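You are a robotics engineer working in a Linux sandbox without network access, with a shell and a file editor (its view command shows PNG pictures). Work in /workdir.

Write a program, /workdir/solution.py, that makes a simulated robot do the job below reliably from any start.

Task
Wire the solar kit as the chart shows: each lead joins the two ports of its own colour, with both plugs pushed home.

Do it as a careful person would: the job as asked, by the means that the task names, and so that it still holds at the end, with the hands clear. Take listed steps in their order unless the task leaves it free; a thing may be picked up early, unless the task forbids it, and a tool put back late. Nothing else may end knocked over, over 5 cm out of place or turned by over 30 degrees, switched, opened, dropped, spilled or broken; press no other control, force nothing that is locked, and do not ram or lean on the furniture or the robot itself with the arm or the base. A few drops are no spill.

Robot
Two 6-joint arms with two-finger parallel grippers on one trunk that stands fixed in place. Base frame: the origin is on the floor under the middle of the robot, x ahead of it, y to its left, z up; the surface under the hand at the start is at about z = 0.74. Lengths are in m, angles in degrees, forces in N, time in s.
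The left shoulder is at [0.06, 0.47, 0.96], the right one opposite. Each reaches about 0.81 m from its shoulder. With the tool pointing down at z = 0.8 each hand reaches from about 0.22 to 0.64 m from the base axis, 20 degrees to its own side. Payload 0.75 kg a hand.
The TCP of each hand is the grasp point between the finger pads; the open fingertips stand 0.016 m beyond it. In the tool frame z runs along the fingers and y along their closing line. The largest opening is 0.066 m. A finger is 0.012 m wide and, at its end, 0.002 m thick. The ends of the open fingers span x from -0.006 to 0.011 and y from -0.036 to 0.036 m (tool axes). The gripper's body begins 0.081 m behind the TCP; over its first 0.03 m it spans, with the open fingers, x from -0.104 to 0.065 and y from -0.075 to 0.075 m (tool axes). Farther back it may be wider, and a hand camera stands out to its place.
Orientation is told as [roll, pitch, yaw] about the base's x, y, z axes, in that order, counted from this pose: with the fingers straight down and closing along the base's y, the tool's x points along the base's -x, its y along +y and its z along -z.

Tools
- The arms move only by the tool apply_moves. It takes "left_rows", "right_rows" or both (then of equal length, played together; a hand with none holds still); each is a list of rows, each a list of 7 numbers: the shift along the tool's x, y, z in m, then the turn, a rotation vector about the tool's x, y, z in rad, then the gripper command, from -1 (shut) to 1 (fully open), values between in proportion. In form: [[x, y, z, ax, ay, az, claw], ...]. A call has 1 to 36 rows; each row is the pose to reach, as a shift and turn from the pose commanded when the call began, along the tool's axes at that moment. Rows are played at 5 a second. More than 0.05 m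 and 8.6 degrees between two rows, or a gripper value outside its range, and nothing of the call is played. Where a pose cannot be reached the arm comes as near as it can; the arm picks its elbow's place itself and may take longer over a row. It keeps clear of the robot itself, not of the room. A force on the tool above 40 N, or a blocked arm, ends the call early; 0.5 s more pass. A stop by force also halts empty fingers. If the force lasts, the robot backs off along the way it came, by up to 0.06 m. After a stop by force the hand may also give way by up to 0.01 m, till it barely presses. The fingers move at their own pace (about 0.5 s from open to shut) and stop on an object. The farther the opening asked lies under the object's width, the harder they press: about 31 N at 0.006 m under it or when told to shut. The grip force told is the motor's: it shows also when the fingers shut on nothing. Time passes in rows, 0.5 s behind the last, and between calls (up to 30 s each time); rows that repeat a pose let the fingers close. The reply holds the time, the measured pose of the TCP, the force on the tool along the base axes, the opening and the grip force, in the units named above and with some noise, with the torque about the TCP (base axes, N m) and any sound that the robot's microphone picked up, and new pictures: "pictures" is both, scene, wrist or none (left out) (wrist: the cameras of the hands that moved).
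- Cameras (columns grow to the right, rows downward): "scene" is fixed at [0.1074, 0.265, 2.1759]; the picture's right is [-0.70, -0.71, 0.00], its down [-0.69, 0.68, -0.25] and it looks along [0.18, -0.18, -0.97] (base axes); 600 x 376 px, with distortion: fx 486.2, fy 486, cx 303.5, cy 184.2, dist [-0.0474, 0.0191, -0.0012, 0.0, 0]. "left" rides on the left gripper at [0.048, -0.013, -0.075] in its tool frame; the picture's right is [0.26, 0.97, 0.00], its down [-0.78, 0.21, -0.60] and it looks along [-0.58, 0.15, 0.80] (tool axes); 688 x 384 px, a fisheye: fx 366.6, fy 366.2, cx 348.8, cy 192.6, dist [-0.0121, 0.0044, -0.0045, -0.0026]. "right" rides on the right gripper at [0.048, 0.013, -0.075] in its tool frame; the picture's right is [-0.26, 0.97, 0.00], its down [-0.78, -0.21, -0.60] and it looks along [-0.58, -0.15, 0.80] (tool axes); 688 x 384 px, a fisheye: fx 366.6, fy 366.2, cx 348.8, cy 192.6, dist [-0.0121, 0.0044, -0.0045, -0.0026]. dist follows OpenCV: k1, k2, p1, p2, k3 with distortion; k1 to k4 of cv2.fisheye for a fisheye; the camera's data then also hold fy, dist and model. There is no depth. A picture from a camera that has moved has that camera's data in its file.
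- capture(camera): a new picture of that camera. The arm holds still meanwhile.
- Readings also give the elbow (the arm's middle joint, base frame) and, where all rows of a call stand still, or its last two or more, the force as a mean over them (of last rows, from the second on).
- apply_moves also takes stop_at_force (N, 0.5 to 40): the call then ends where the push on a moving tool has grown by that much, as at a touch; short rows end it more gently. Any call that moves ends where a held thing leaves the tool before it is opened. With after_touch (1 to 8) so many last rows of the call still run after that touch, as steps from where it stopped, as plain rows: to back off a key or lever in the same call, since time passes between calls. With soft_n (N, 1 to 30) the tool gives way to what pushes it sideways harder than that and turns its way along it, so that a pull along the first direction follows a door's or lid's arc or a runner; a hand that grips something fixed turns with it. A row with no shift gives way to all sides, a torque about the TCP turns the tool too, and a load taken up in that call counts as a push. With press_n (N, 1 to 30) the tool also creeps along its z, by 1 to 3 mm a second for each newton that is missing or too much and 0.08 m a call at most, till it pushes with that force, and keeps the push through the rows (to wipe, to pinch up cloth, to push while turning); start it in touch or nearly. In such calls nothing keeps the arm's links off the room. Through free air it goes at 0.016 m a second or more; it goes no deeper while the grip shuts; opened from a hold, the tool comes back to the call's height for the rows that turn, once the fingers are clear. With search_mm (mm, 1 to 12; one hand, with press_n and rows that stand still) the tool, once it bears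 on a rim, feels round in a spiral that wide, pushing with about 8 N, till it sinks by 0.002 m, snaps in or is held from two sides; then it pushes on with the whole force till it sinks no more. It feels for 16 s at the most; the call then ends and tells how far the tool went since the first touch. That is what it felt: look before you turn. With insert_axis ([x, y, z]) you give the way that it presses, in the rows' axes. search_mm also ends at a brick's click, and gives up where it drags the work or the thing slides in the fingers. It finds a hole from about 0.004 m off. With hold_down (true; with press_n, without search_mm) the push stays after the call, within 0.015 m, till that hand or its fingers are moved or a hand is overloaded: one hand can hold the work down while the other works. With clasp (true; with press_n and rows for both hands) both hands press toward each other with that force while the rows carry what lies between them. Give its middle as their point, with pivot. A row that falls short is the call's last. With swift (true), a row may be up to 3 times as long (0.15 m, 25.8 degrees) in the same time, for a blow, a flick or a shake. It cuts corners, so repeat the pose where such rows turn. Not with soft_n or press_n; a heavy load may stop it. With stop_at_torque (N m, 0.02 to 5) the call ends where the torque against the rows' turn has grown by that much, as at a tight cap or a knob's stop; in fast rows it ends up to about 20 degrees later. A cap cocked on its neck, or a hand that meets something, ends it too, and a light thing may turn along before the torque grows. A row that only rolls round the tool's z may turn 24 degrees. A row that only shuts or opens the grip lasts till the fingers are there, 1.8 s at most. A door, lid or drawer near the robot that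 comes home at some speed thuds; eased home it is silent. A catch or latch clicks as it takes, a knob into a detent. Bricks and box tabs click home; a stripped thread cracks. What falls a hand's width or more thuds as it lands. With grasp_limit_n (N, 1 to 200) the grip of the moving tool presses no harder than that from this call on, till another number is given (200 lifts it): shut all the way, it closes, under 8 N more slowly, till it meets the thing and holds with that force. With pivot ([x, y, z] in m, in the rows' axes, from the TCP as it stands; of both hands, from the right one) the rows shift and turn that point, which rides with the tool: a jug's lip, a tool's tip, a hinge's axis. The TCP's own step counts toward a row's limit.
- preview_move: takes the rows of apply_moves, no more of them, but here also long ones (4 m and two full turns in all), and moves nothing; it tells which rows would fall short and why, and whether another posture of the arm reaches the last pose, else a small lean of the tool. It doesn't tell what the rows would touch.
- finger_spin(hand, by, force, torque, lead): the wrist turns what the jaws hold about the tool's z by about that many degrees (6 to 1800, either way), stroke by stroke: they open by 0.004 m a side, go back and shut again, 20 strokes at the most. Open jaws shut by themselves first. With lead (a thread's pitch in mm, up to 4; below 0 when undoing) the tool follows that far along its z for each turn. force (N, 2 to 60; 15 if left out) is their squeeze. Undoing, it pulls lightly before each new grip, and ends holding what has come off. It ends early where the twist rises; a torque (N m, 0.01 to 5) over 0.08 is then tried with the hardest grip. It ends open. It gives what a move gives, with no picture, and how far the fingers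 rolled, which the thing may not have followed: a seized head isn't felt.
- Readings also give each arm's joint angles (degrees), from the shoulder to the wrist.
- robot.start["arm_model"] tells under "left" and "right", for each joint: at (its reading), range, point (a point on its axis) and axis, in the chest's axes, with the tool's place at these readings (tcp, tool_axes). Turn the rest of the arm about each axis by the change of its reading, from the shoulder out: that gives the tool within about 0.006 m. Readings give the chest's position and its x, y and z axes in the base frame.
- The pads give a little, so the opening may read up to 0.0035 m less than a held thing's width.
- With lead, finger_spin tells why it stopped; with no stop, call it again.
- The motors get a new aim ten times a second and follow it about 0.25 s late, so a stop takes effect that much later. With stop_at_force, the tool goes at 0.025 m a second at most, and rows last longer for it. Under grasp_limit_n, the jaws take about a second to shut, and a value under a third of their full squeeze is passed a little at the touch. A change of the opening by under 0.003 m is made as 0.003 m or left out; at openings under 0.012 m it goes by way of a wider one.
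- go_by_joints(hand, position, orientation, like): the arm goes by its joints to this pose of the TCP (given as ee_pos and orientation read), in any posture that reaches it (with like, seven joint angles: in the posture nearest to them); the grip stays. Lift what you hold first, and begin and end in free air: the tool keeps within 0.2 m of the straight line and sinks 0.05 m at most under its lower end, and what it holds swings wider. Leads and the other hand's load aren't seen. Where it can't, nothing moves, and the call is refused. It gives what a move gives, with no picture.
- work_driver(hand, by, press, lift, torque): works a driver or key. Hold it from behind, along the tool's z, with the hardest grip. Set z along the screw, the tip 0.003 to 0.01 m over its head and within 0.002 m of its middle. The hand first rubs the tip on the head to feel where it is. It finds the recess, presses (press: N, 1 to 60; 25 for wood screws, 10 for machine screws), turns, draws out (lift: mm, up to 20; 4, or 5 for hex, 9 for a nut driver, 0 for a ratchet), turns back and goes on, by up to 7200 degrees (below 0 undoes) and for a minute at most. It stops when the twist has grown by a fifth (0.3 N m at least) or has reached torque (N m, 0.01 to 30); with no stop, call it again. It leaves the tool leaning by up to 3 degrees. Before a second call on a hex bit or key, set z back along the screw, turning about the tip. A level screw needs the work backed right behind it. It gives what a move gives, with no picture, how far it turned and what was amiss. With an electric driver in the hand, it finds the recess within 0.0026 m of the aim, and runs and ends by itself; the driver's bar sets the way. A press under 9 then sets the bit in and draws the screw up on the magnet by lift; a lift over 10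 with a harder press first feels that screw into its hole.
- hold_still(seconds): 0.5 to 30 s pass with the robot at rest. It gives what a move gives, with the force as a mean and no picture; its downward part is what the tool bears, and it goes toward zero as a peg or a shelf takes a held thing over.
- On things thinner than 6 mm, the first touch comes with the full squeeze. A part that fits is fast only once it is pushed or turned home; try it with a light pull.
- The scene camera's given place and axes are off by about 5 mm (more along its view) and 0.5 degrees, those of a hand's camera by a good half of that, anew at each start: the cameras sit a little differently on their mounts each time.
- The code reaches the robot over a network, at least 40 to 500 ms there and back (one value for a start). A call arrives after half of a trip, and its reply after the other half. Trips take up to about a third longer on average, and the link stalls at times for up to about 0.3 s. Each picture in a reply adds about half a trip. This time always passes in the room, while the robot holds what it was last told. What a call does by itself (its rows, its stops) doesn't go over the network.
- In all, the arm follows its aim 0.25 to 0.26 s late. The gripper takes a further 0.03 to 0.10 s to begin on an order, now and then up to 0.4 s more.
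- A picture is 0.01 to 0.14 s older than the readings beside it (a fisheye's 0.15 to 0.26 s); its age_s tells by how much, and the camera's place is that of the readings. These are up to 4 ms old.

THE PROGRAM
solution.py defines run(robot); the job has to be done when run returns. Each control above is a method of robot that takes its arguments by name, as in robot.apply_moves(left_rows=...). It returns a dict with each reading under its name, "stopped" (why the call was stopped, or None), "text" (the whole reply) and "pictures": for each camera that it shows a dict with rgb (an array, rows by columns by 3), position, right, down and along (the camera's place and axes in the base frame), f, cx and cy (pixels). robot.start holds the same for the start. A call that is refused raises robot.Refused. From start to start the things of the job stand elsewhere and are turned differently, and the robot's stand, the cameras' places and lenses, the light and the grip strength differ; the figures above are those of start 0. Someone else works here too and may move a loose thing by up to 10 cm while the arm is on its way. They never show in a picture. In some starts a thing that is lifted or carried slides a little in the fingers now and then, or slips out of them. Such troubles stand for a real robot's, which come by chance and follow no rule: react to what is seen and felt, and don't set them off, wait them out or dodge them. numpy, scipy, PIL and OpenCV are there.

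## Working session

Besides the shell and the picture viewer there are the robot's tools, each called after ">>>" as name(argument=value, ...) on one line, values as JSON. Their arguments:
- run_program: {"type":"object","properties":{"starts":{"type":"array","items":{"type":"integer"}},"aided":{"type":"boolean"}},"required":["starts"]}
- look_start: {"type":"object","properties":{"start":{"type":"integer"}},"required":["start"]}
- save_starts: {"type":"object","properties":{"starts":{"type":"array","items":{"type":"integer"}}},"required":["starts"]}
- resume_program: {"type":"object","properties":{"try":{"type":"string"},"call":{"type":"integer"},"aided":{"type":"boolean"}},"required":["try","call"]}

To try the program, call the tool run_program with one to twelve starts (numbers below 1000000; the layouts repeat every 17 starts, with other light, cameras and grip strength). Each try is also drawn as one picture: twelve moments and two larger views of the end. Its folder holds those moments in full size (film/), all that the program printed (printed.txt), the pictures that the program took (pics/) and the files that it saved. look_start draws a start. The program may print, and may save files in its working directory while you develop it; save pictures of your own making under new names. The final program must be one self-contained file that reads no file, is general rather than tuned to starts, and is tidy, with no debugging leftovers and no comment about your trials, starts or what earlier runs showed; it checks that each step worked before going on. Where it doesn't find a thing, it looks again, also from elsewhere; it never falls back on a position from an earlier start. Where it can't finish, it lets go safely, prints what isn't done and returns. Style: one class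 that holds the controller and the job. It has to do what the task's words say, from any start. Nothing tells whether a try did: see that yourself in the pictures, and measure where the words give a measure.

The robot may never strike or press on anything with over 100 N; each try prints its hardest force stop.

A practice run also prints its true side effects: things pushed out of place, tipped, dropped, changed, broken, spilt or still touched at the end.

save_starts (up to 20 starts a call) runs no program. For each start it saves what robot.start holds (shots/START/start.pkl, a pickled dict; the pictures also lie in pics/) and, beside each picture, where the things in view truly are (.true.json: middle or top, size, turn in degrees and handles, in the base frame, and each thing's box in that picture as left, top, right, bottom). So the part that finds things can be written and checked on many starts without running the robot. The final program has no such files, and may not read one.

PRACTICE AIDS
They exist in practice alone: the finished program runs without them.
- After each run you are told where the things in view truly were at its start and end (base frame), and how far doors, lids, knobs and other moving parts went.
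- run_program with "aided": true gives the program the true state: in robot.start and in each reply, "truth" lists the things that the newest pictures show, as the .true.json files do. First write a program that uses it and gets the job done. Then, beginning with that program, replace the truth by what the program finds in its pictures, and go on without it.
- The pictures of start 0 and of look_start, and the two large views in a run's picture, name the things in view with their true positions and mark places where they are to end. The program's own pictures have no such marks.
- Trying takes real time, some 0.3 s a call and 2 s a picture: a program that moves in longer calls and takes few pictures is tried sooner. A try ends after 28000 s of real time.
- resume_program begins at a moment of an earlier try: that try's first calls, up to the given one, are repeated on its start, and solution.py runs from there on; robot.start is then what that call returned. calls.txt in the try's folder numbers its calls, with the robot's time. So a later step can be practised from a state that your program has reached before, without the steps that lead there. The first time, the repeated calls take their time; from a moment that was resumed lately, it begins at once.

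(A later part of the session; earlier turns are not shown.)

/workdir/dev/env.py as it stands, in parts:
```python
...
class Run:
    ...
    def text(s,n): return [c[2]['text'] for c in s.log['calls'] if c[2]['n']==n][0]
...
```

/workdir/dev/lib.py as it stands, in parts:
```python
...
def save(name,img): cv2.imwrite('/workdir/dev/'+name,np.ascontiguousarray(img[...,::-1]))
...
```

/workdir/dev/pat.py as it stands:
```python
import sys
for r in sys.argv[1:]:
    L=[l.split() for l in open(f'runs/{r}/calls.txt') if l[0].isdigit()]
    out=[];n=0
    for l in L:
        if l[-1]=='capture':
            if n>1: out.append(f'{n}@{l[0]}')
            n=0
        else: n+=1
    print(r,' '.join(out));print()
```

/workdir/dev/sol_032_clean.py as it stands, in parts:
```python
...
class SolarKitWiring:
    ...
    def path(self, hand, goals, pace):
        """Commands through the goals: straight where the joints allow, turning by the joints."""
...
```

>>> run_program(starts=[212,213,214,215,216,317,418,519,620,721,822,923])

```text
start 212: the program ran to its end; ended at 1621 s after 845 calls; force stops 0; side effects: none; picture: runs/038_start212/film.png
truly, at the start (base frame, m): yellow lead middle [0.333, 0.213, 0.743]; yellow plug middle [0.436, 0.289, 0.747], turned -67.0 degrees; yellow plug middle [0.459, 0.233, 0.747], turned -67.0 degrees; red lead middle [0.286, -0.118, 0.743]; red plug middle [0.412, -0.09, 0.747], turned -91.0 degrees; red plug middle [0.411, -0.15, 0.747], turned -91.0 degrees; white lead middle [0.292, 0.011, 0.743]; white plug middle [0.418, 0.008, 0.747], turned -107.0 degrees; white plug middle [0.408, -0.052, 0.747], turned -107.0 degrees; orange lead middle [0.366, -0.492, 0.743]; orange plug middle [0.46, -0.404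, 0.747], turned -60.0 degrees; orange plug middle [0.489, -0.456, 0.747], turned -60.0 degrees; green lead middle [0.305, 0.367, 0.743]; green plug middle [0.417, 0.431, 0.747], turned -74.0 degrees; green plug middle [0.433, 0.373, 0.747], turned -74.0 degrees; blue lead middle [0.361, -0.19, 0.743]
truly, at the end (base frame, m): yellow lead middle [0.417, 0.246, 0.763]; yellow plug middle [0.52, 0.385, 0.782], turned -90.0 degrees; yellow plug middle [0.52, 0.108, 0.782], turned -89.0 degrees; red lead middle [0.405, 0.175, 0.76]; red plug middle [0.52, 0.277, 0.782], turned -90.0 degrees; red plug middle [0.52, 0.072, 0.782], turned -89.0 degrees; white lead middle [0.4, 0.111, 0.759]; white plug middle [0.52, 0.185, 0.782], turned -90.0 degrees; white plug middle [0.52, 0.036, 0.782], turned -90.0 degrees; orange lead middle [0.402, -0.089, 0.759]; orange plug middle [0.52, 0.0, 0.782], turned -90.0 degrees; orange plug middle [0.52, -0.175, 0.782], turned -90.0 degrees; green lead middle [0.406, -0.148, 0.76]; green plug middle [0.519, -0.036, 0.782], turned -89.0 degrees; green plug middle [0.52, -0.255, 0.782], turned -90.0 degrees; blue lead middle [0.415, -0.209, 0.761]
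the right hand was stopped on its way
All leads are wired.

start 213: the program ran to its end; ended at 1392 s after 838 calls; force stops 2, the hardest at 40 N; side effects: none; picture: runs/038_start213/film.png
truly, at the start (base frame, m): yellow lead middle [0.34, 0.251, 0.743]; yellow plug middle [0.462, 0.291, 0.747], turned -86.0 degrees; yellow plug middle [0.467, 0.231, 0.747], turned -86.0 degrees; red lead middle [0.355, -0.132, 0.743]; red plug middle [0.477, -0.092, 0.747], turned -85.0 degrees; red plug middle [0.482, -0.152, 0.747], turned -85.0 degrees; white lead middle [0.333, 0.032, 0.744]; white plug middle [0.462, 0.018, 0.747], turned -110.0 degrees; white plug middle [0.44, -0.038, 0.747], turned -112.0 degrees; orange lead middle [0.283, -0.331, 0.743]; orange plug middle [0.411, -0.329, 0.747], turned -103.0 degrees; orange plug middle [0.398, -0.387, 0.747], turned -103.0 degrees; green lead middle [0.331, 0.37, 0.743]; green plug middle [0.433, 0.447, 0.747], turned -66.0 degrees; green plug middle [0.458, 0.392, 0.747], turned -66.0 degrees; blue lead middle [0.291, -0.212, 0.743]
truly, at the end (base frame, m): yellow lead middle [0.417, 0.247, 0.763]; yellow plug middle [0.52, 0.385, 0.782], turned -90.0 degrees; yellow plug middle [0.52, 0.108, 0.782], turned -90.0 degrees; red lead middle [0.405, 0.174, 0.76]; red plug middle [0.52, 0.277, 0.782], turned -89.0 degrees; red plug middle [0.52, 0.072, 0.782], turned -89.0 degrees; white lead middle [0.402, 0.107, 0.771]; white plug middle [0.52, 0.185, 0.782], turned -137.0 degrees; white plug middle [0.52, 0.036, 0.782], turned -140.0 degrees; orange lead middle [0.403, -0.082, 0.758]; orange plug middle [0.52, 0.0, 0.782], turned -91.0 degrees; orange plug middle [0.52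, -0.175, 0.782], turned -90.0 degrees; green lead middle [0.407, -0.146, 0.76]; green plug middle [0.52, -0.036, 0.782], turned -89.0 degrees; green plug middle [0.52, -0.255, 0.782], turned -90.0 degrees; blue lead middle [0.414, -0.205, 0.761]
the right hand was stopped on its way
All leads are wired.

start 214: the program ran to its end; ended at 3254 s after 2020 calls; force stops 0; side effects: solar yellow lead a on the floor; solar yellow lead b on the floor; picture: runs/038_start214/film.png
truly, at the start (base frame, m): yellow lead middle [0.289, 0.188, 0.744]; yellow plug middle [0.397, 0.256, 0.747], turned -70.0 degrees; yellow plug middle [0.417, 0.2, 0.747], turned -74.0 degrees; red lead middle [0.358, -0.1, 0.743]; red plug middle [0.484, -0.122, 0.747], turned -113.0 degrees; red plug middle [0.46, -0.177, 0.747], turned -113.0 degrees; white lead middle [0.289, -0.008, 0.743]; white plug middle [0.407, 0.043, 0.747], turned -80.0 degrees; white plug middle [0.417, -0.016, 0.747], turned -80.0 degrees; orange lead middle [0.346, -0.422, 0.743]; orange plug middle [0.453, -0.352, 0.747], turned -71.0 degrees; orange plug middle [0.473, -0.409, 0.747], turned -71.0 degrees; green lead middle [0.274, 0.286, 0.743]; green plug middle [0.362, 0.379, 0.747], turned -57.0 degrees; green plug middle [0.395, 0.329, 0.747], turned -57.0 degrees; blue lead middle [0.334, -0.319, 0.743]
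truly, at the end (base frame, m): red lead middle [0.405, 0.176, 0.761]; red plug middle [0.52, 0.277, 0.782], turned -90.0 degrees; red plug middle [0.52, 0.072, 0.782], turned -90.0 degrees; white lead middle [0.4, 0.109, 0.759]; white plug middle [0.52, 0.185, 0.782], turned -89.0 degrees; white plug middle [0.52, 0.036, 0.782], turned -90.0 degrees; orange lead middle [0.402, -0.089, 0.759]; orange plug middle [0.52, -0.001, 0.782], turned -88.0 degrees; orange plug middle [0.52, -0.175, 0.782], turned -90.0 degrees; green lead middle [0.406, -0.148, 0.759]; green plug middle [0.519, -0.036, 0.781], turned -89.0 degrees; green plug middle [0.52, -0.255, 0.782], turned -90.0 degrees; blue lead middle [0.414, -0.205, 0.761]; blue plug middle [0.52, -0.072, 0.782], turned -90.0 degrees; blue plug middle [0.52, -0.337, 0.782], turned -90.0 degrees; purple lead middle [0.423, -0.259, 0.764]
the right hand was stopped on its way
the white cord is not where it was
the white cord is not where it was
the white cord is not where it was
the white cord is not where it was
the yellow lead was not found
the yellow lead was not found
the yellow lead was not found
the yellow lead was not found
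the yellow lead was not found
the yellow lead was not found
the yellow lead was not found
the yellow lead was not found
the yellow lead was not found
the yellow lead was not found
the yellow lead was not found
the yellow lead was not found
the yellow lead was not found
the yellow lead was not found
the yellow lead was not found
the yellow lead was not found
the yellow lead was not found
the yellow lead was not found
the yellow lead was not found
the yellow lead was not found
the yellow lead was not found
the yellow lead was not found
the yellow lead was not found
the yellow lead was not found
the yellow lead was not found
the yellow lead was not found
the yellow lead was not found
the yellow lead was not found
the yellow lead was not found
the yellow lead was not found
Not wired: yellow

start 215: the program ran to its end; ended at 2245 s after 1376 calls; force stops 4, the hardest at 40 N; side effects: none; picture: runs/038_start215/film.png
truly, at the start (base frame, m): yellow lead middle [0.337, 0.234, 0.745]; yellow plug middle [0.46, 0.27, 0.747], turned -84.0 degrees; yellow plug middle [0.463, 0.21, 0.747], turned -87.0 degrees; red lead middle [0.347, -0.085, 0.744]; red plug middle [0.47, -0.122, 0.747], turned -121.0 degrees; red plug middle [0.439, -0.174, 0.747], turned -117.0 degrees; white lead middle [0.316, -0.081, 0.745]; white plug middle [0.422, -0.007, 0.747], turned -72.0 degrees; white plug middle [0.444, -0.066, 0.747], turned -68.0 degrees; orange lead middle [0.35, -0.403, 0.744]; orange plug middle [0.477, -0.398, 0.747], turned -101.0 degrees; orange plug middle [0.467, -0.457, 0.747], turned -103.0 degrees; green lead middle [0.303, 0.295, 0.745]; green plug middle [0.404, 0.374, 0.747], turned -64.0 degrees; green plug middle [0.43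, 0.32, 0.747], turned -68.0 degrees; blue lead middle [0.335, -0.327, 0.744]
truly, at the end (base frame, m): yellow lead middle [0.415, 0.247, 0.769]; yellow plug middle [0.52, 0.385, 0.782], turned -90.0 degrees; yellow plug middle [0.52, 0.108, 0.782], turned -89.0 degrees; red lead middle [0.405, 0.174, 0.762]; red plug middle [0.52, 0.277, 0.782], turned 145.0 degrees; red plug middle [0.519, 0.072, 0.781], turned -90.0 degrees; white lead middle [0.399, 0.109, 0.759]; white plug middle [0.52, 0.185, 0.782], turned -90.0 degrees; white plug middle [0.519, 0.035, 0.782], turned -87.0 degrees; orange lead middle [0.402, -0.088, 0.758]; orange plug middle [0.519, 0.0, 0.781], turned -91.0 degrees; orange plug middle [0.52, -0.175, 0.782], turned -90.0 degrees; green lead middle [0.406, -0.146, 0.759]; green plug middle [0.519, -0.036, 0.781], turned -91.0 degrees; green plug middle [0.52, -0.255, 0.782], turned -91.0 degrees; blue lead middle [0.414, -0.204, 0.761]
the fingers did not get the red cord alone
All leads are wired.

start 216: the program ran to its end; ended at 1332 s after 872 calls; force stops 0; side effects: none; picture: runs/038_start216/film.png
truly, at the start (base frame, m): yellow lead middle [0.346, 0.273, 0.743]; yellow plug middle [0.471, 0.289, 0.747], turned -92.0 degrees; yellow plug middle [0.469, 0.23, 0.747], turned -97.0 degrees; red lead middle [0.316, -0.057, 0.745]; red plug middle [0.436, -0.096, 0.747], turned -121.0 degrees; red plug middle [0.411, -0.147, 0.747], turned -122.0 degrees; white lead middle [0.306, 0.008, 0.743]; white plug middle [0.431, 0.041, 0.747], turned -86.0 degrees; white plug middle [0.431, -0.015, 0.747], turned -90.0 degrees; orange lead middle [0.27, -0.374, 0.743]; orange plug middle [0.389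, -0.325, 0.747], turned -81.0 degrees; orange plug middle [0.398, -0.385, 0.747], turned -81.0 degrees; green lead middle [0.35, 0.388, 0.743]; green plug middle [0.478, 0.398, 0.747], turned -99.0 degrees; green plug middle [0.469, 0.339, 0.747], turned -99.0 degrees; blue lead middle [0.346, -0.213, 0.743]
truly, at the end (base frame, m): yellow lead middle [0.416, 0.247, 0.763]; yellow plug middle [0.52, 0.385, 0.782], turned -90.0 degrees; yellow plug middle [0.52, 0.108, 0.782], turned -90.0 degrees; red lead middle [0.405, 0.175, 0.76]; red plug middle [0.52, 0.277, 0.782], turned -90.0 degrees; red plug middle [0.52, 0.072, 0.782], turned -90.0 degrees; white lead middle [0.4, 0.11, 0.759]; white plug middle [0.52, 0.185, 0.782], turned -89.0 degrees; white plug middle [0.52, 0.036, 0.782], turned -89.0 degrees; orange lead middle [0.402, -0.092, 0.759]; orange plug middle [0.52, 0.0, 0.782], turned -89.0 degrees; orange plug middle [0.52, -0.175, 0.782], turned -90.0 degrees; green lead middle [0.406, -0.145, 0.76]; green plug middle [0.519, -0.036, 0.782], turned -89.0 degrees; green plug middle [0.52, -0.255, 0.782], turned -90.0 degrees; blue lead middle [0.414, -0.204, 0.761]
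the orange cord is not where it was
the fingers did not get the green cord alone
All leads are wired.

start 317: the program ran to its end; ended at 1607 s after 1008 calls; force stops 2, the hardest at 40 N; side effects: none; picture: runs/038_start317/film.png
truly, at the start (base frame, m): yellow lead middle [0.337, 0.234, 0.745]; yellow plug middle [0.46, 0.27, 0.747], turned -84.0 degrees; yellow plug middle [0.463, 0.21, 0.747], turned -87.0 degrees; red lead middle [0.347, -0.085, 0.744]; red plug middle [0.47, -0.122, 0.747], turned -121.0 degrees; red plug middle [0.439, -0.174, 0.747], turned -117.0 degrees; white lead middle [0.316, -0.081, 0.745]; white plug middle [0.422, -0.007, 0.747], turned -72.0 degrees; white plug middle [0.444, -0.066, 0.747], turned -68.0 degrees; orange lead middle [0.35, -0.403, 0.744]; orange plug middle [0.477, -0.398, 0.747], turned -101.0 degrees; orange plug middle [0.467, -0.457, 0.747], turned -103.0 degrees; green lead middle [0.303, 0.295, 0.745]; green plug middle [0.404, 0.374, 0.747], turned -64.0 degrees; green plug middle [0.43, 0.32, 0.747], turned -68.0 degrees; blue lead middle [0.335, -0.327, 0.744]
truly, at the end (base frame, m): yellow lead middle [0.417, 0.247, 0.763]; yellow plug middle [0.52, 0.385, 0.782], turned -90.0 degrees; yellow plug middle [0.52, 0.108, 0.782], turned -90.0 degrees; red lead middle [0.405, 0.175, 0.761]; red plug middle [0.52, 0.277, 0.782], turned -90.0 degrees; red plug middle [0.52, 0.072, 0.782], turned -89.0 degrees; white lead middle [0.4, 0.112, 0.759]; white plug middle [0.52, 0.185, 0.782], turned -90.0 degrees; white plug middle [0.52, 0.036, 0.782], turned -90.0 degrees; orange lead middle [0.402, -0.089, 0.762]; orange plug middle [0.52, -0.175, 0.782], turned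 90.0 degrees; orange plug middle [0.519, 0.0, 0.782], turned 90.0 degrees; green lead middle [0.406, -0.145, 0.76]; green plug middle [0.519, -0.036, 0.781], turned -89.0 degrees; green plug middle [0.52, -0.255, 0.782], turned -90.0 degrees; blue lead middle [0.415, -0.202, 0.761]
the fingers did not get the blue cord alone
the fingers did not get the blue cord alone
the fingers did not get the green cord alone
All leads are wired.

start 418: the program ran to its end; ended at 1401 s after 857 calls; force stops 2, the hardest at 52 N; side effects: none; picture: runs/038_start418/film.png
truly, at the start (base frame, m): yellow lead middle [0.289, 0.188, 0.744]; yellow plug middle [0.397, 0.256, 0.747], turned -70.0 degrees; yellow plug middle [0.417, 0.2, 0.747], turned -74.0 degrees; red lead middle [0.358, -0.1, 0.743]; red plug middle [0.484, -0.122, 0.747], turned -113.0 degrees; red plug middle [0.46, -0.177, 0.747], turned -113.0 degrees; white lead middle [0.289, -0.008, 0.743]; white plug middle [0.407, 0.043, 0.747], turned -80.0 degrees; white plug middle [0.417, -0.016, 0.747], turned -80.0 degrees; orange lead middle [0.346, -0.422, 0.743]; orange plug middle [0.453, -0.352, 0.747], turned -71.0 degrees; orange plug middle [0.473, -0.409, 0.747], turned -71.0 degrees; green lead middle [0.274, 0.286, 0.743]; green plug middle [0.362, 0.379, 0.747], turned -57.0 degrees; green plug middle [0.395, 0.329, 0.747], turned -57.0 degrees; blue lead middle [0.334, -0.319, 0.743]
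truly, at the end (base frame, m): yellow lead middle [0.417, 0.246, 0.763]; yellow plug middle [0.52, 0.385, 0.782], turned -90.0 degrees; yellow plug middle [0.52, 0.108, 0.782], turned -90.0 degrees; red lead middle [0.405, 0.176, 0.76]; red plug middle [0.52, 0.277, 0.782], turned -90.0 degrees; red plug middle [0.52, 0.072, 0.782], turned -90.0 degrees; white lead middle [0.399, 0.113, 0.759]; white plug middle [0.519, 0.185, 0.782], turned -89.0 degrees; white plug middle [0.52, 0.036, 0.782], turned -90.0 degrees; orange lead middle [0.402, -0.086, 0.759]; orange plug middle [0.52, 0.0, 0.782], turned -89.0 degrees; orange plug middle [0.52, -0.175, 0.782], turned -90.0 degrees; green lead middle [0.407, -0.148, 0.76]; green plug middle [0.519, -0.036, 0.782], turned -89.0 degrees; green plug middle [0.52, -0.255, 0.782], turned -90.0 degrees; blue lead middle [0.414, -0.205, 0.761]
the fingers did not get the green cord alone
All leads are wired.

start 519: the program ran to its end; ended at 1294 s after 836 calls; force stops 2, the hardest at 40 N; side effects: none; picture: runs/038_start519/film.png
truly, at the start (base frame, m): yellow lead middle [0.34, 0.251, 0.743]; yellow plug middle [0.462, 0.291, 0.747], turned -86.0 degrees; yellow plug middle [0.467, 0.231, 0.747], turned -86.0 degrees; red lead middle [0.355, -0.132, 0.743]; red plug middle [0.477, -0.092, 0.747], turned -85.0 degrees; red plug middle [0.482, -0.152, 0.747], turned -85.0 degrees; white lead middle [0.333, 0.032, 0.744]; white plug middle [0.462, 0.018, 0.747], turned -110.0 degrees; white plug middle [0.44, -0.038, 0.747], turned -112.0 degrees; orange lead middle [0.283, -0.331, 0.743]; orange plug middle [0.411, -0.329, 0.747], turned -103.0 degrees; orange plug middle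 [0.398, -0.387, 0.747], turned -103.0 degrees; green lead middle [0.331, 0.37, 0.743]; green plug middle [0.433, 0.447, 0.747], turned -66.0 degrees; green plug middle [0.458, 0.392, 0.747], turned -66.0 degrees; blue lead middle [0.291, -0.212, 0.743]
truly, at the end (base frame, m): yellow lead middle [0.416, 0.246, 0.763]; yellow plug middle [0.52, 0.385, 0.782], turned -90.0 degrees; yellow plug middle [0.52, 0.108, 0.782], turned -90.0 degrees; red lead middle [0.405, 0.172, 0.761]; red plug middle [0.52, 0.277, 0.782], turned -90.0 degrees; red plug middle [0.52, 0.072, 0.782], turned -90.0 degrees; white lead middle [0.402, 0.11, 0.772]; white plug middle [0.52, 0.185, 0.782], turned -146.0 degrees; white plug middle [0.52, 0.036, 0.782], turned -160.0 degrees; orange lead middle [0.402, -0.088, 0.76]; orange plug middle [0.52, 0.0, 0.782], turned -90.0 degrees; orange plug middle [0.52, -0.175, 0.782], turned -90.0 degrees; green lead middle [0.406, -0.146, 0.76]; green plug middle [0.52, -0.036, 0.782], turned -89.0 degrees; green plug middle [0.52, -0.255, 0.782], turned -90.0 degrees; blue lead middle [0.414, -0.204, 0.761]
the fingers did not get the white cord alone
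the right hand was stopped on its way
All leads are wired.

start 620: the program ran to its end; ended at 1581 s after 908 calls; force stops 1, the hardest at 40 N; side effects: none; picture: runs/038_start620/film.png
truly, at the start (base frame, m): yellow lead middle [0.333, 0.213, 0.743]; yellow plug middle [0.436, 0.289, 0.747], turned -67.0 degrees; yellow plug middle [0.459, 0.233, 0.747], turned -67.0 degrees; red lead middle [0.286, -0.118, 0.743]; red plug middle [0.412, -0.09, 0.747], turned -91.0 degrees; red plug middle [0.411, -0.15, 0.747], turned -91.0 degrees; white lead middle [0.292, 0.011, 0.743]; white plug middle [0.418, 0.008, 0.747], turned -107.0 degrees; white plug middle [0.408, -0.052, 0.747], turned -107.0 degrees; orange lead middle [0.366, -0.492, 0.743]; orange plug middle [0.46, -0.404, 0.747], turned -60.0 degrees; orange plug middle [0.489, -0.456, 0.747], turned -60.0 degrees; green lead middle [0.305, 0.367, 0.743]; green plug middle [0.417, 0.431, 0.747], turned -74.0 degrees; green plug middle [0.433, 0.373, 0.747], turned -74.0 degrees; blue lead middle [0.361, -0.19, 0.743]
truly, at the end (base frame, m): yellow lead middle [0.417, 0.246, 0.763]; yellow plug middle [0.52, 0.385, 0.782], turned -90.0 degrees; yellow plug middle [0.52, 0.108, 0.782], turned -90.0 degrees; red lead middle [0.405, 0.176, 0.76]; red plug middle [0.52, 0.277, 0.782], turned -90.0 degrees; red plug middle [0.52, 0.072, 0.782], turned -90.0 degrees; white lead middle [0.4, 0.113, 0.759]; white plug middle [0.52, 0.185, 0.782], turned -90.0 degrees; white plug middle [0.52, 0.036, 0.782], turned -89.0 degrees; orange lead middle [0.402, -0.084, 0.758]; orange plug middle [0.52, 0.0, 0.782], turned -90.0 degrees; orange plug middle [0.519, -0.174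, 0.781], turned -91.0 degrees; green lead middle [0.407, -0.148, 0.759]; green plug middle [0.52, -0.036, 0.782], turned -89.0 degrees; green plug middle [0.52, -0.255, 0.782], turned -90.0 degrees; blue lead middle [0.415, -0.21, 0.761]
the left hand was stopped on its way
All leads are wired.

start 721: the program ran to its end; ended at 1649 s after 905 calls; force stops 0; side effects: none; picture: runs/038_start721/film.png
truly, at the start (base frame, m): yellow lead middle [0.29, 0.2, 0.744]; yellow plug middle [0.414, 0.254, 0.747], turned -71.0 degrees; yellow plug middle [0.411, 0.19, 0.747], turned -77.0 degrees; red lead middle [0.334, -0.183, 0.743]; red plug middle [0.437, -0.107, 0.747], turned -67.0 degrees; red plug middle [0.46, -0.162, 0.747], turned -67.0 degrees; white lead middle [0.288, -0.028, 0.743]; white plug middle [0.403, 0.03, 0.747], turned -77.0 degrees; white plug middle [0.417, -0.029, 0.747], turned -77.0 degrees; orange lead middle [0.338, -0.346, 0.744]; orange plug middle [0.471, -0.386, 0.747], turned -118.0 degrees; orange plug middle [0.422, -0.431, 0.747], turned -117.0 degrees; green lead middle [0.343, 0.261, 0.743]; green plug middle [0.431, 0.355, 0.747], turned -56.0 degrees; green plug middle [0.464, 0.305, 0.747], turned -56.0 degrees; blue lead middle [0.338, -0.295, 0.744]
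truly, at the end (base frame, m): yellow lead middle [0.417, 0.247, 0.763]; yellow plug middle [0.52, 0.385, 0.782], turned -90.0 degrees; yellow plug middle [0.52, 0.108, 0.782], turned -90.0 degrees; red lead middle [0.405, 0.176, 0.76]; red plug middle [0.52, 0.277, 0.782], turned -90.0 degrees; red plug middle [0.52, 0.072, 0.782], turned -89.0 degrees; white lead middle [0.4, 0.111, 0.759]; white plug middle [0.52, 0.185, 0.782], turned -90.0 degrees; white plug middle [0.52, 0.036, 0.782], turned -90.0 degrees; orange lead middle [0.402, -0.088, 0.759]; orange plug middle [0.52, 0.0, 0.782], turned -90.0 degrees; orange plug middle [0.52, -0.175, 0.782], turned -90.0 degrees; green lead middle [0.407, -0.145, 0.76]; green plug middle [0.519, -0.036, 0.781], turned -89.0 degrees; green plug middle [0.52, -0.255, 0.782], turned -90.0 degrees; blue lead middle [0.414, -0.204, 0.761]
All leads are wired.

start 822: the program ran to its end; ended at 1439 s after 938 calls; force stops 0; side effects: none; picture: runs/038_start822/film.png
truly, at the start (base frame, m): yellow lead middle [0.357, 0.308, 0.743]; yellow plug middle [0.485, 0.304, 0.747], turned -105.0 degrees; yellow plug middle [0.47, 0.246, 0.747], turned -105.0 degrees; red lead middle [0.343, -0.178, 0.743]; red plug middle [0.444, -0.099, 0.747], turned -65.0 degrees; red plug middle [0.469, -0.153, 0.747], turned -65.0 degrees; white lead middle [0.3, 0.018, 0.743]; white plug middle [0.427, 0.036, 0.747], turned -93.0 degrees; white plug middle [0.423, -0.024, 0.747], turned -97.0 degrees; orange lead middle [0.328, -0.415, 0.743]; orange plug middle [0.441, -0.353, 0.747], turned -75.0 degrees; orange plug middle [0.457, -0.411, 0.747], turned -75.0 degrees; green lead middle [0.317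, 0.404, 0.743]; green plug middle [0.443, 0.432, 0.747], turned -91.0 degrees; green plug middle [0.442, 0.372, 0.747], turned -91.0 degrees; blue lead middle [0.295, -0.314, 0.743]
truly, at the end (base frame, m): yellow lead middle [0.417, 0.247, 0.763]; yellow plug middle [0.52, 0.385, 0.782], turned -90.0 degrees; yellow plug middle [0.52, 0.108, 0.782], turned -90.0 degrees; red lead middle [0.405, 0.175, 0.76]; red plug middle [0.52, 0.277, 0.782], turned -90.0 degrees; red plug middle [0.52, 0.072, 0.782], turned -90.0 degrees; white lead middle [0.4, 0.111, 0.759]; white plug middle [0.519, 0.185, 0.782], turned -89.0 degrees; white plug middle [0.52, 0.036, 0.782], turned -89.0 degrees; orange lead middle [0.402, -0.086, 0.759]; orange plug middle [0.52, 0.0, 0.782], turned -90.0 degrees; orange plug middle [0.52, -0.175, 0.782], turned -90.0 degrees; green lead middle [0.407, -0.147, 0.76]; green plug middle [0.52, -0.036, 0.782], turned -89.0 degrees; green plug middle [0.52, -0.255, 0.782], turned -90.0 degrees; blue lead middle [0.414, -0.204, 0.761]
the fingers did not get the purple cord alone
the right hand was stopped on its way
the white plug has slipped
the green plug has slipped
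All leads are wired.

start 923: the program ran to its end; ended at 1475 s after 918 calls; force stops 0; side effects: none; picture: runs/038_start923/film.png
truly, at the start (base frame, m): yellow lead middle [0.297, 0.27, 0.744]; yellow plug middle [0.425, 0.283, 0.747], turned -97.0 degrees; yellow plug middle [0.416, 0.224, 0.747], turned -98.0 degrees; red lead middle [0.284, -0.059, 0.744]; red plug middle [0.421, -0.082, 0.747], turned -106.0 degrees; red plug middle [0.38, -0.124, 0.747], turned -108.0 degrees; white lead middle [0.339, -0.029, 0.743]; white plug middle [0.452, 0.028, 0.747], turned -75.0 degrees; white plug middle [0.466, -0.016, 0.747], turned -73.0 degrees; orange lead middle [0.313, -0.403, 0.743]; orange plug middle [0.429, -0.347, 0.747], turned -78.0 degrees; orange plug middle [0.442, -0.406, 0.747], turned -78.0 degrees; green lead middle [0.316, 0.352, 0.743]; green plug middle [0.414, 0.435, 0.747], turned -63.0 degrees; green plug middle [0.441, 0.381, 0.747], turned -63.0 degrees; blue lead middle [0.326, -0.294, 0.743]
truly, at the end (base frame, m): yellow lead middle [0.416, 0.246, 0.764]; yellow plug middle [0.52, 0.385, 0.782], turned -89.0 degrees; yellow plug middle [0.52, 0.108, 0.782], turned -90.0 degrees; red lead middle [0.406, 0.174, 0.765]; red plug middle [0.52, 0.072, 0.782], turned 90.0 degrees; red plug middle [0.52, 0.277, 0.782], turned 90.0 degrees; white lead middle [0.4, 0.108, 0.76]; white plug middle [0.52, 0.185, 0.782], turned -90.0 degrees; white plug middle [0.52, 0.036, 0.782], turned -89.0 degrees; orange lead middle [0.402, -0.086, 0.759]; orange plug middle [0.52, 0.0, 0.782], turned -90.0 degrees; orange plug middle [0.52, -0.175, 0.781], turned -90.0 degrees; green lead middle [0.407,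 -0.147, 0.76]; green plug middle [0.52, -0.036, 0.782], turned -89.0 degrees; green plug middle [0.52, -0.255, 0.782], turned -90.0 degrees; blue lead middle [0.414, -0.204, 0.761]
the left hand was stopped on its way
All leads are wired.
```

```bash
cd /workdir; cmp solution.py dev/sol_032_clean.py && echo same; python dev/pat.py 038_start214 | cut -c1-900; ls runs/038_start214/film
```

```text
same
038_start214 2@45 2@58 14@73 15@101 2@114 5@120 2@133 14@148 15@176 2@191 2@204 2@207 2@220 14@235 2@248 2@251 2@264 15@280 2@293 14@308 15@336 15@364 2@377 2@380 15@408 2@421 5@429 14@444 5@456 14@471 2@474 5@482 13@496 5@506 15@522 2@525 5@533 14@548 5@558 14@573 5@583 13@597 6@608 14@623 6@634 13@648 5@658 14@673 2@678 2@695 2@710 2@727 2@742 2@759 2@772 2@787 2@804 2@819 2@836 2@851 2@868 2@881 2@896 2@913 2@928 2@945 5@965 13@979 5@991 13@1005 10@1018 9@1030 9@1042 9@1054 9@1066 9@1078 8@1089 8@1100 2@1105 9@1115 9@1127 10@1140 9@1152 2@1157 2@1174 2@1189 2@1206 2@1221 2@1238 2@1251 2@1266 2@1283 2@1298 2@1315 2@1330 2@1347 2@1360 2@1375 2@1392 2@1407 2@1424 9@1446 9@1458 2@1461 9@1471 9@1483 10@1498 8@1509 11@1523 10@1536 2@1539 9@1549 9@1561 9@1573 9@1585 2@1590 2@1607 2@1622 2@1639 2@1654 2@1671 2@1684 2@1699 2@1716 2@1731 2@1748 2@1763 2@1780 2@1793 2@1808 2@1825 2@1840 2@1857 9

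00_0s.png
01_75s.png
02_143s.png
03_307s.png
04_495s.png
05_858s.png
06_1059s.png
07_1452s.png
08_1788s.png
09_2437s.png
10_2845s.png
11_3254s.png
```

View /workdir/runs/038_start214/film.png

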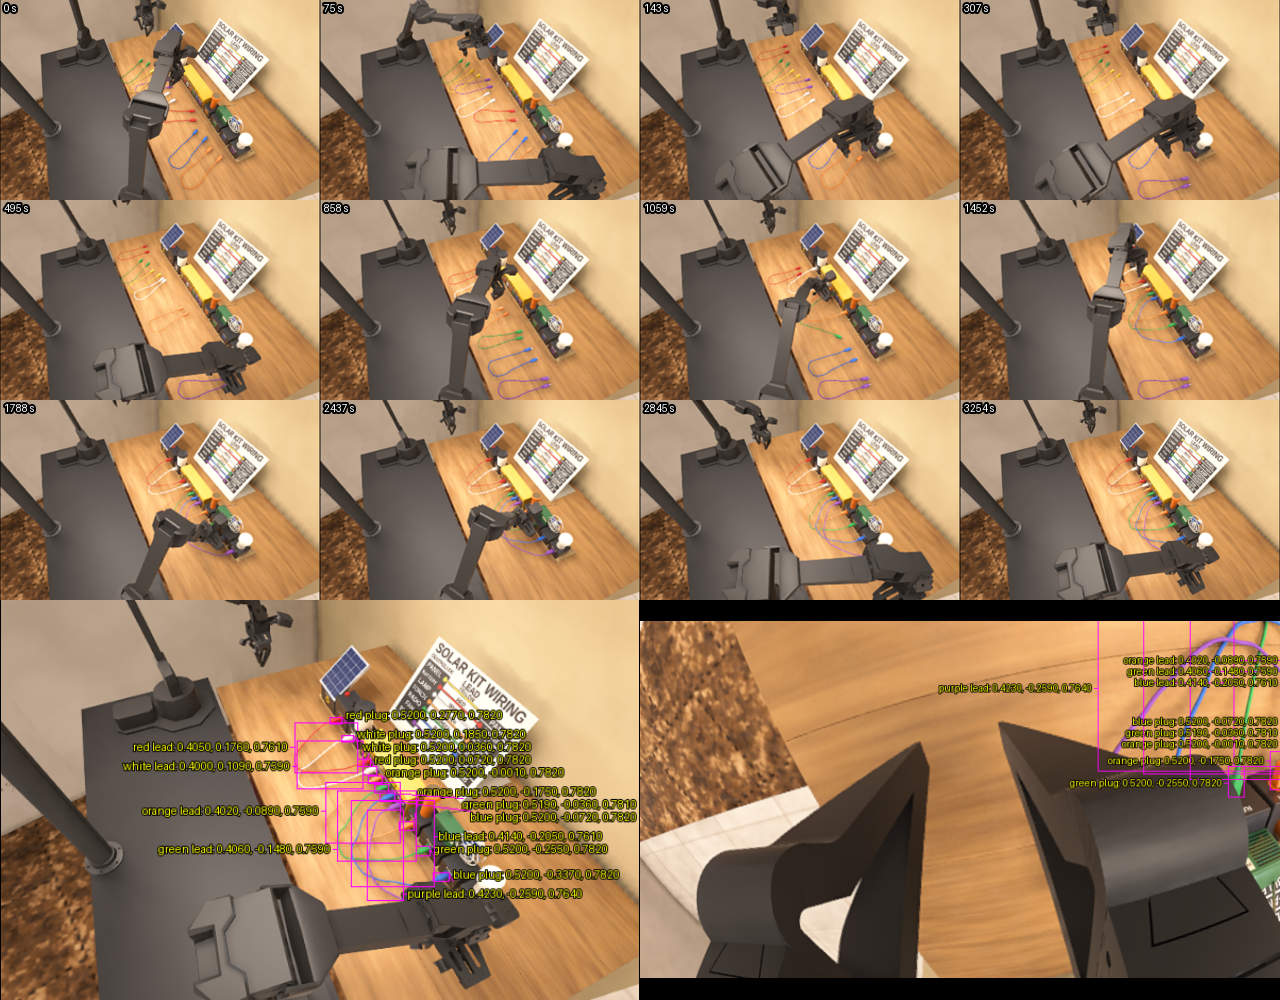

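```bash
cd /workdir && grep capture runs/038_start214/calls.txt | awk '$1>215 && $1<430' | awk '{printf "%s:%s ", $1,$2}'; echo; ls runs/038_start214/pics/*.png | xargs -n1 basename | sort -n | awk -F_ '$1>230 && $1<500' | tr '\n' ' '
```

```text
216:429.0 217:429.5 220:441.6 235:477.1 236:477.6 238:480.5 239:481.0 241:483.8 242:484.3 244:487.2 245:487.7 248:502.2 251:509.9 252:510.4 254:513.3 255:513.7 257:516.5 258:517.0 260:519.9 261:520.4 264:531.6 280:568.9 281:569.4 283:572.3 284:572.8 286:575.5 287:576.0 289:578.9 290:579.5 293:592.0 308:627.2 309:627.8 311:630.7 312:631.2 314:633.9 315:634.4 317:637.3 318:637.8 320:647.1 336:687.1 337:687.6 339:690.5 340:691.1 342:693.8 343:694.3 345:697.3 346:697.8 348:705.8 364:745.1 365:745.6 367:748.5 368:749.0 370:751.7 371:752.2 373:755.2 374:755.6 377:769.7 380:777.8 381:778.3 383:781.2 384:781.6 386:784.4 387:784.9 389:787.9 390:788.3 392:794.1 408:836.5 409:837.1 411:840.0 412:840.5 414:843.2 415:843.8 417:846.7 418:847.3 421:857.8 423:862.5 429:871.5 
231_right.png 233_left.png 234_right.png 236_left.png 237_right.png 241_left.png 244_left.png 245_right.png 247_left.png 248_right.png 250_left.png 251_right.png 253_left.png 254_right.png 258_left.png 274_left.png 275_right.png 277_left.png 278_right.png 280_left.png 281_right.png 283_left.png 284_right.png 288_left.png 291_left.png 292_right.png 294_left.png 295_right.png 297_left.png 298_right.png 300_left.png 301_right.png 305_left.png 322_left.png 323_right.png 325_left.png 326_right.png 328_left.png 329_right.png 331_left.png 332_right.png 336_left.png 352_left.png 353_right.png 355_left.png 356_right.png 358_left.png 359_right.png 361_left.png 362_right.png 364_right.png 381_left.png 382_right.png 384_left.png 385_right.png 387_left.png 388_right.png 391_left.png 392_right.png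 394_left.png 411_left.png 412_right.png 414_left.png 415_right.png 417_left.png 418_right.png 420_left.png 421_right.png 424_left.png 428_left.png 429_right.png 431_left.png 432_right.png 434_left.png 435_right.png 437_left.png 438_right.png 440_left.png 457_left.png 458_right.png 460_left.png 461_right.png 463_left.png 464_right.png 466_left.png 467_right.png 471_right.png 473_right.png 479_right.png 494_right.png 496_right.png 498_right.png 
```

```bash
cd /workdir && cat > dev/mont.py <<'E'
import sys,glob,os
from PIL import Image, ImageDraw
r=sys.argv[1]; names=sys.argv[2:]
W,H=560,312
o=Image.new('RGB',(3*W,H*((len(names)+2)//3)))
for i,n in enumerate(names):
    f=glob.glob(f'runs/{r}/pics/{int(n):03d}_*.png')[0]
    im=Image.open(f).convert('RGB').resize((W,H),Image.LANCZOS)
    ImageDraw.Draw(im).text((2,2),os.path.basename(f),fill='cyan')
    o.paste(im,(i%3*W,i//3*H))
o.save('dev/o.png')
E
python dev/mont.py 038_start214 277 280 288 294 297 305 325 328 336 355 358 364 384 387 394
```

```text
(no output)
```

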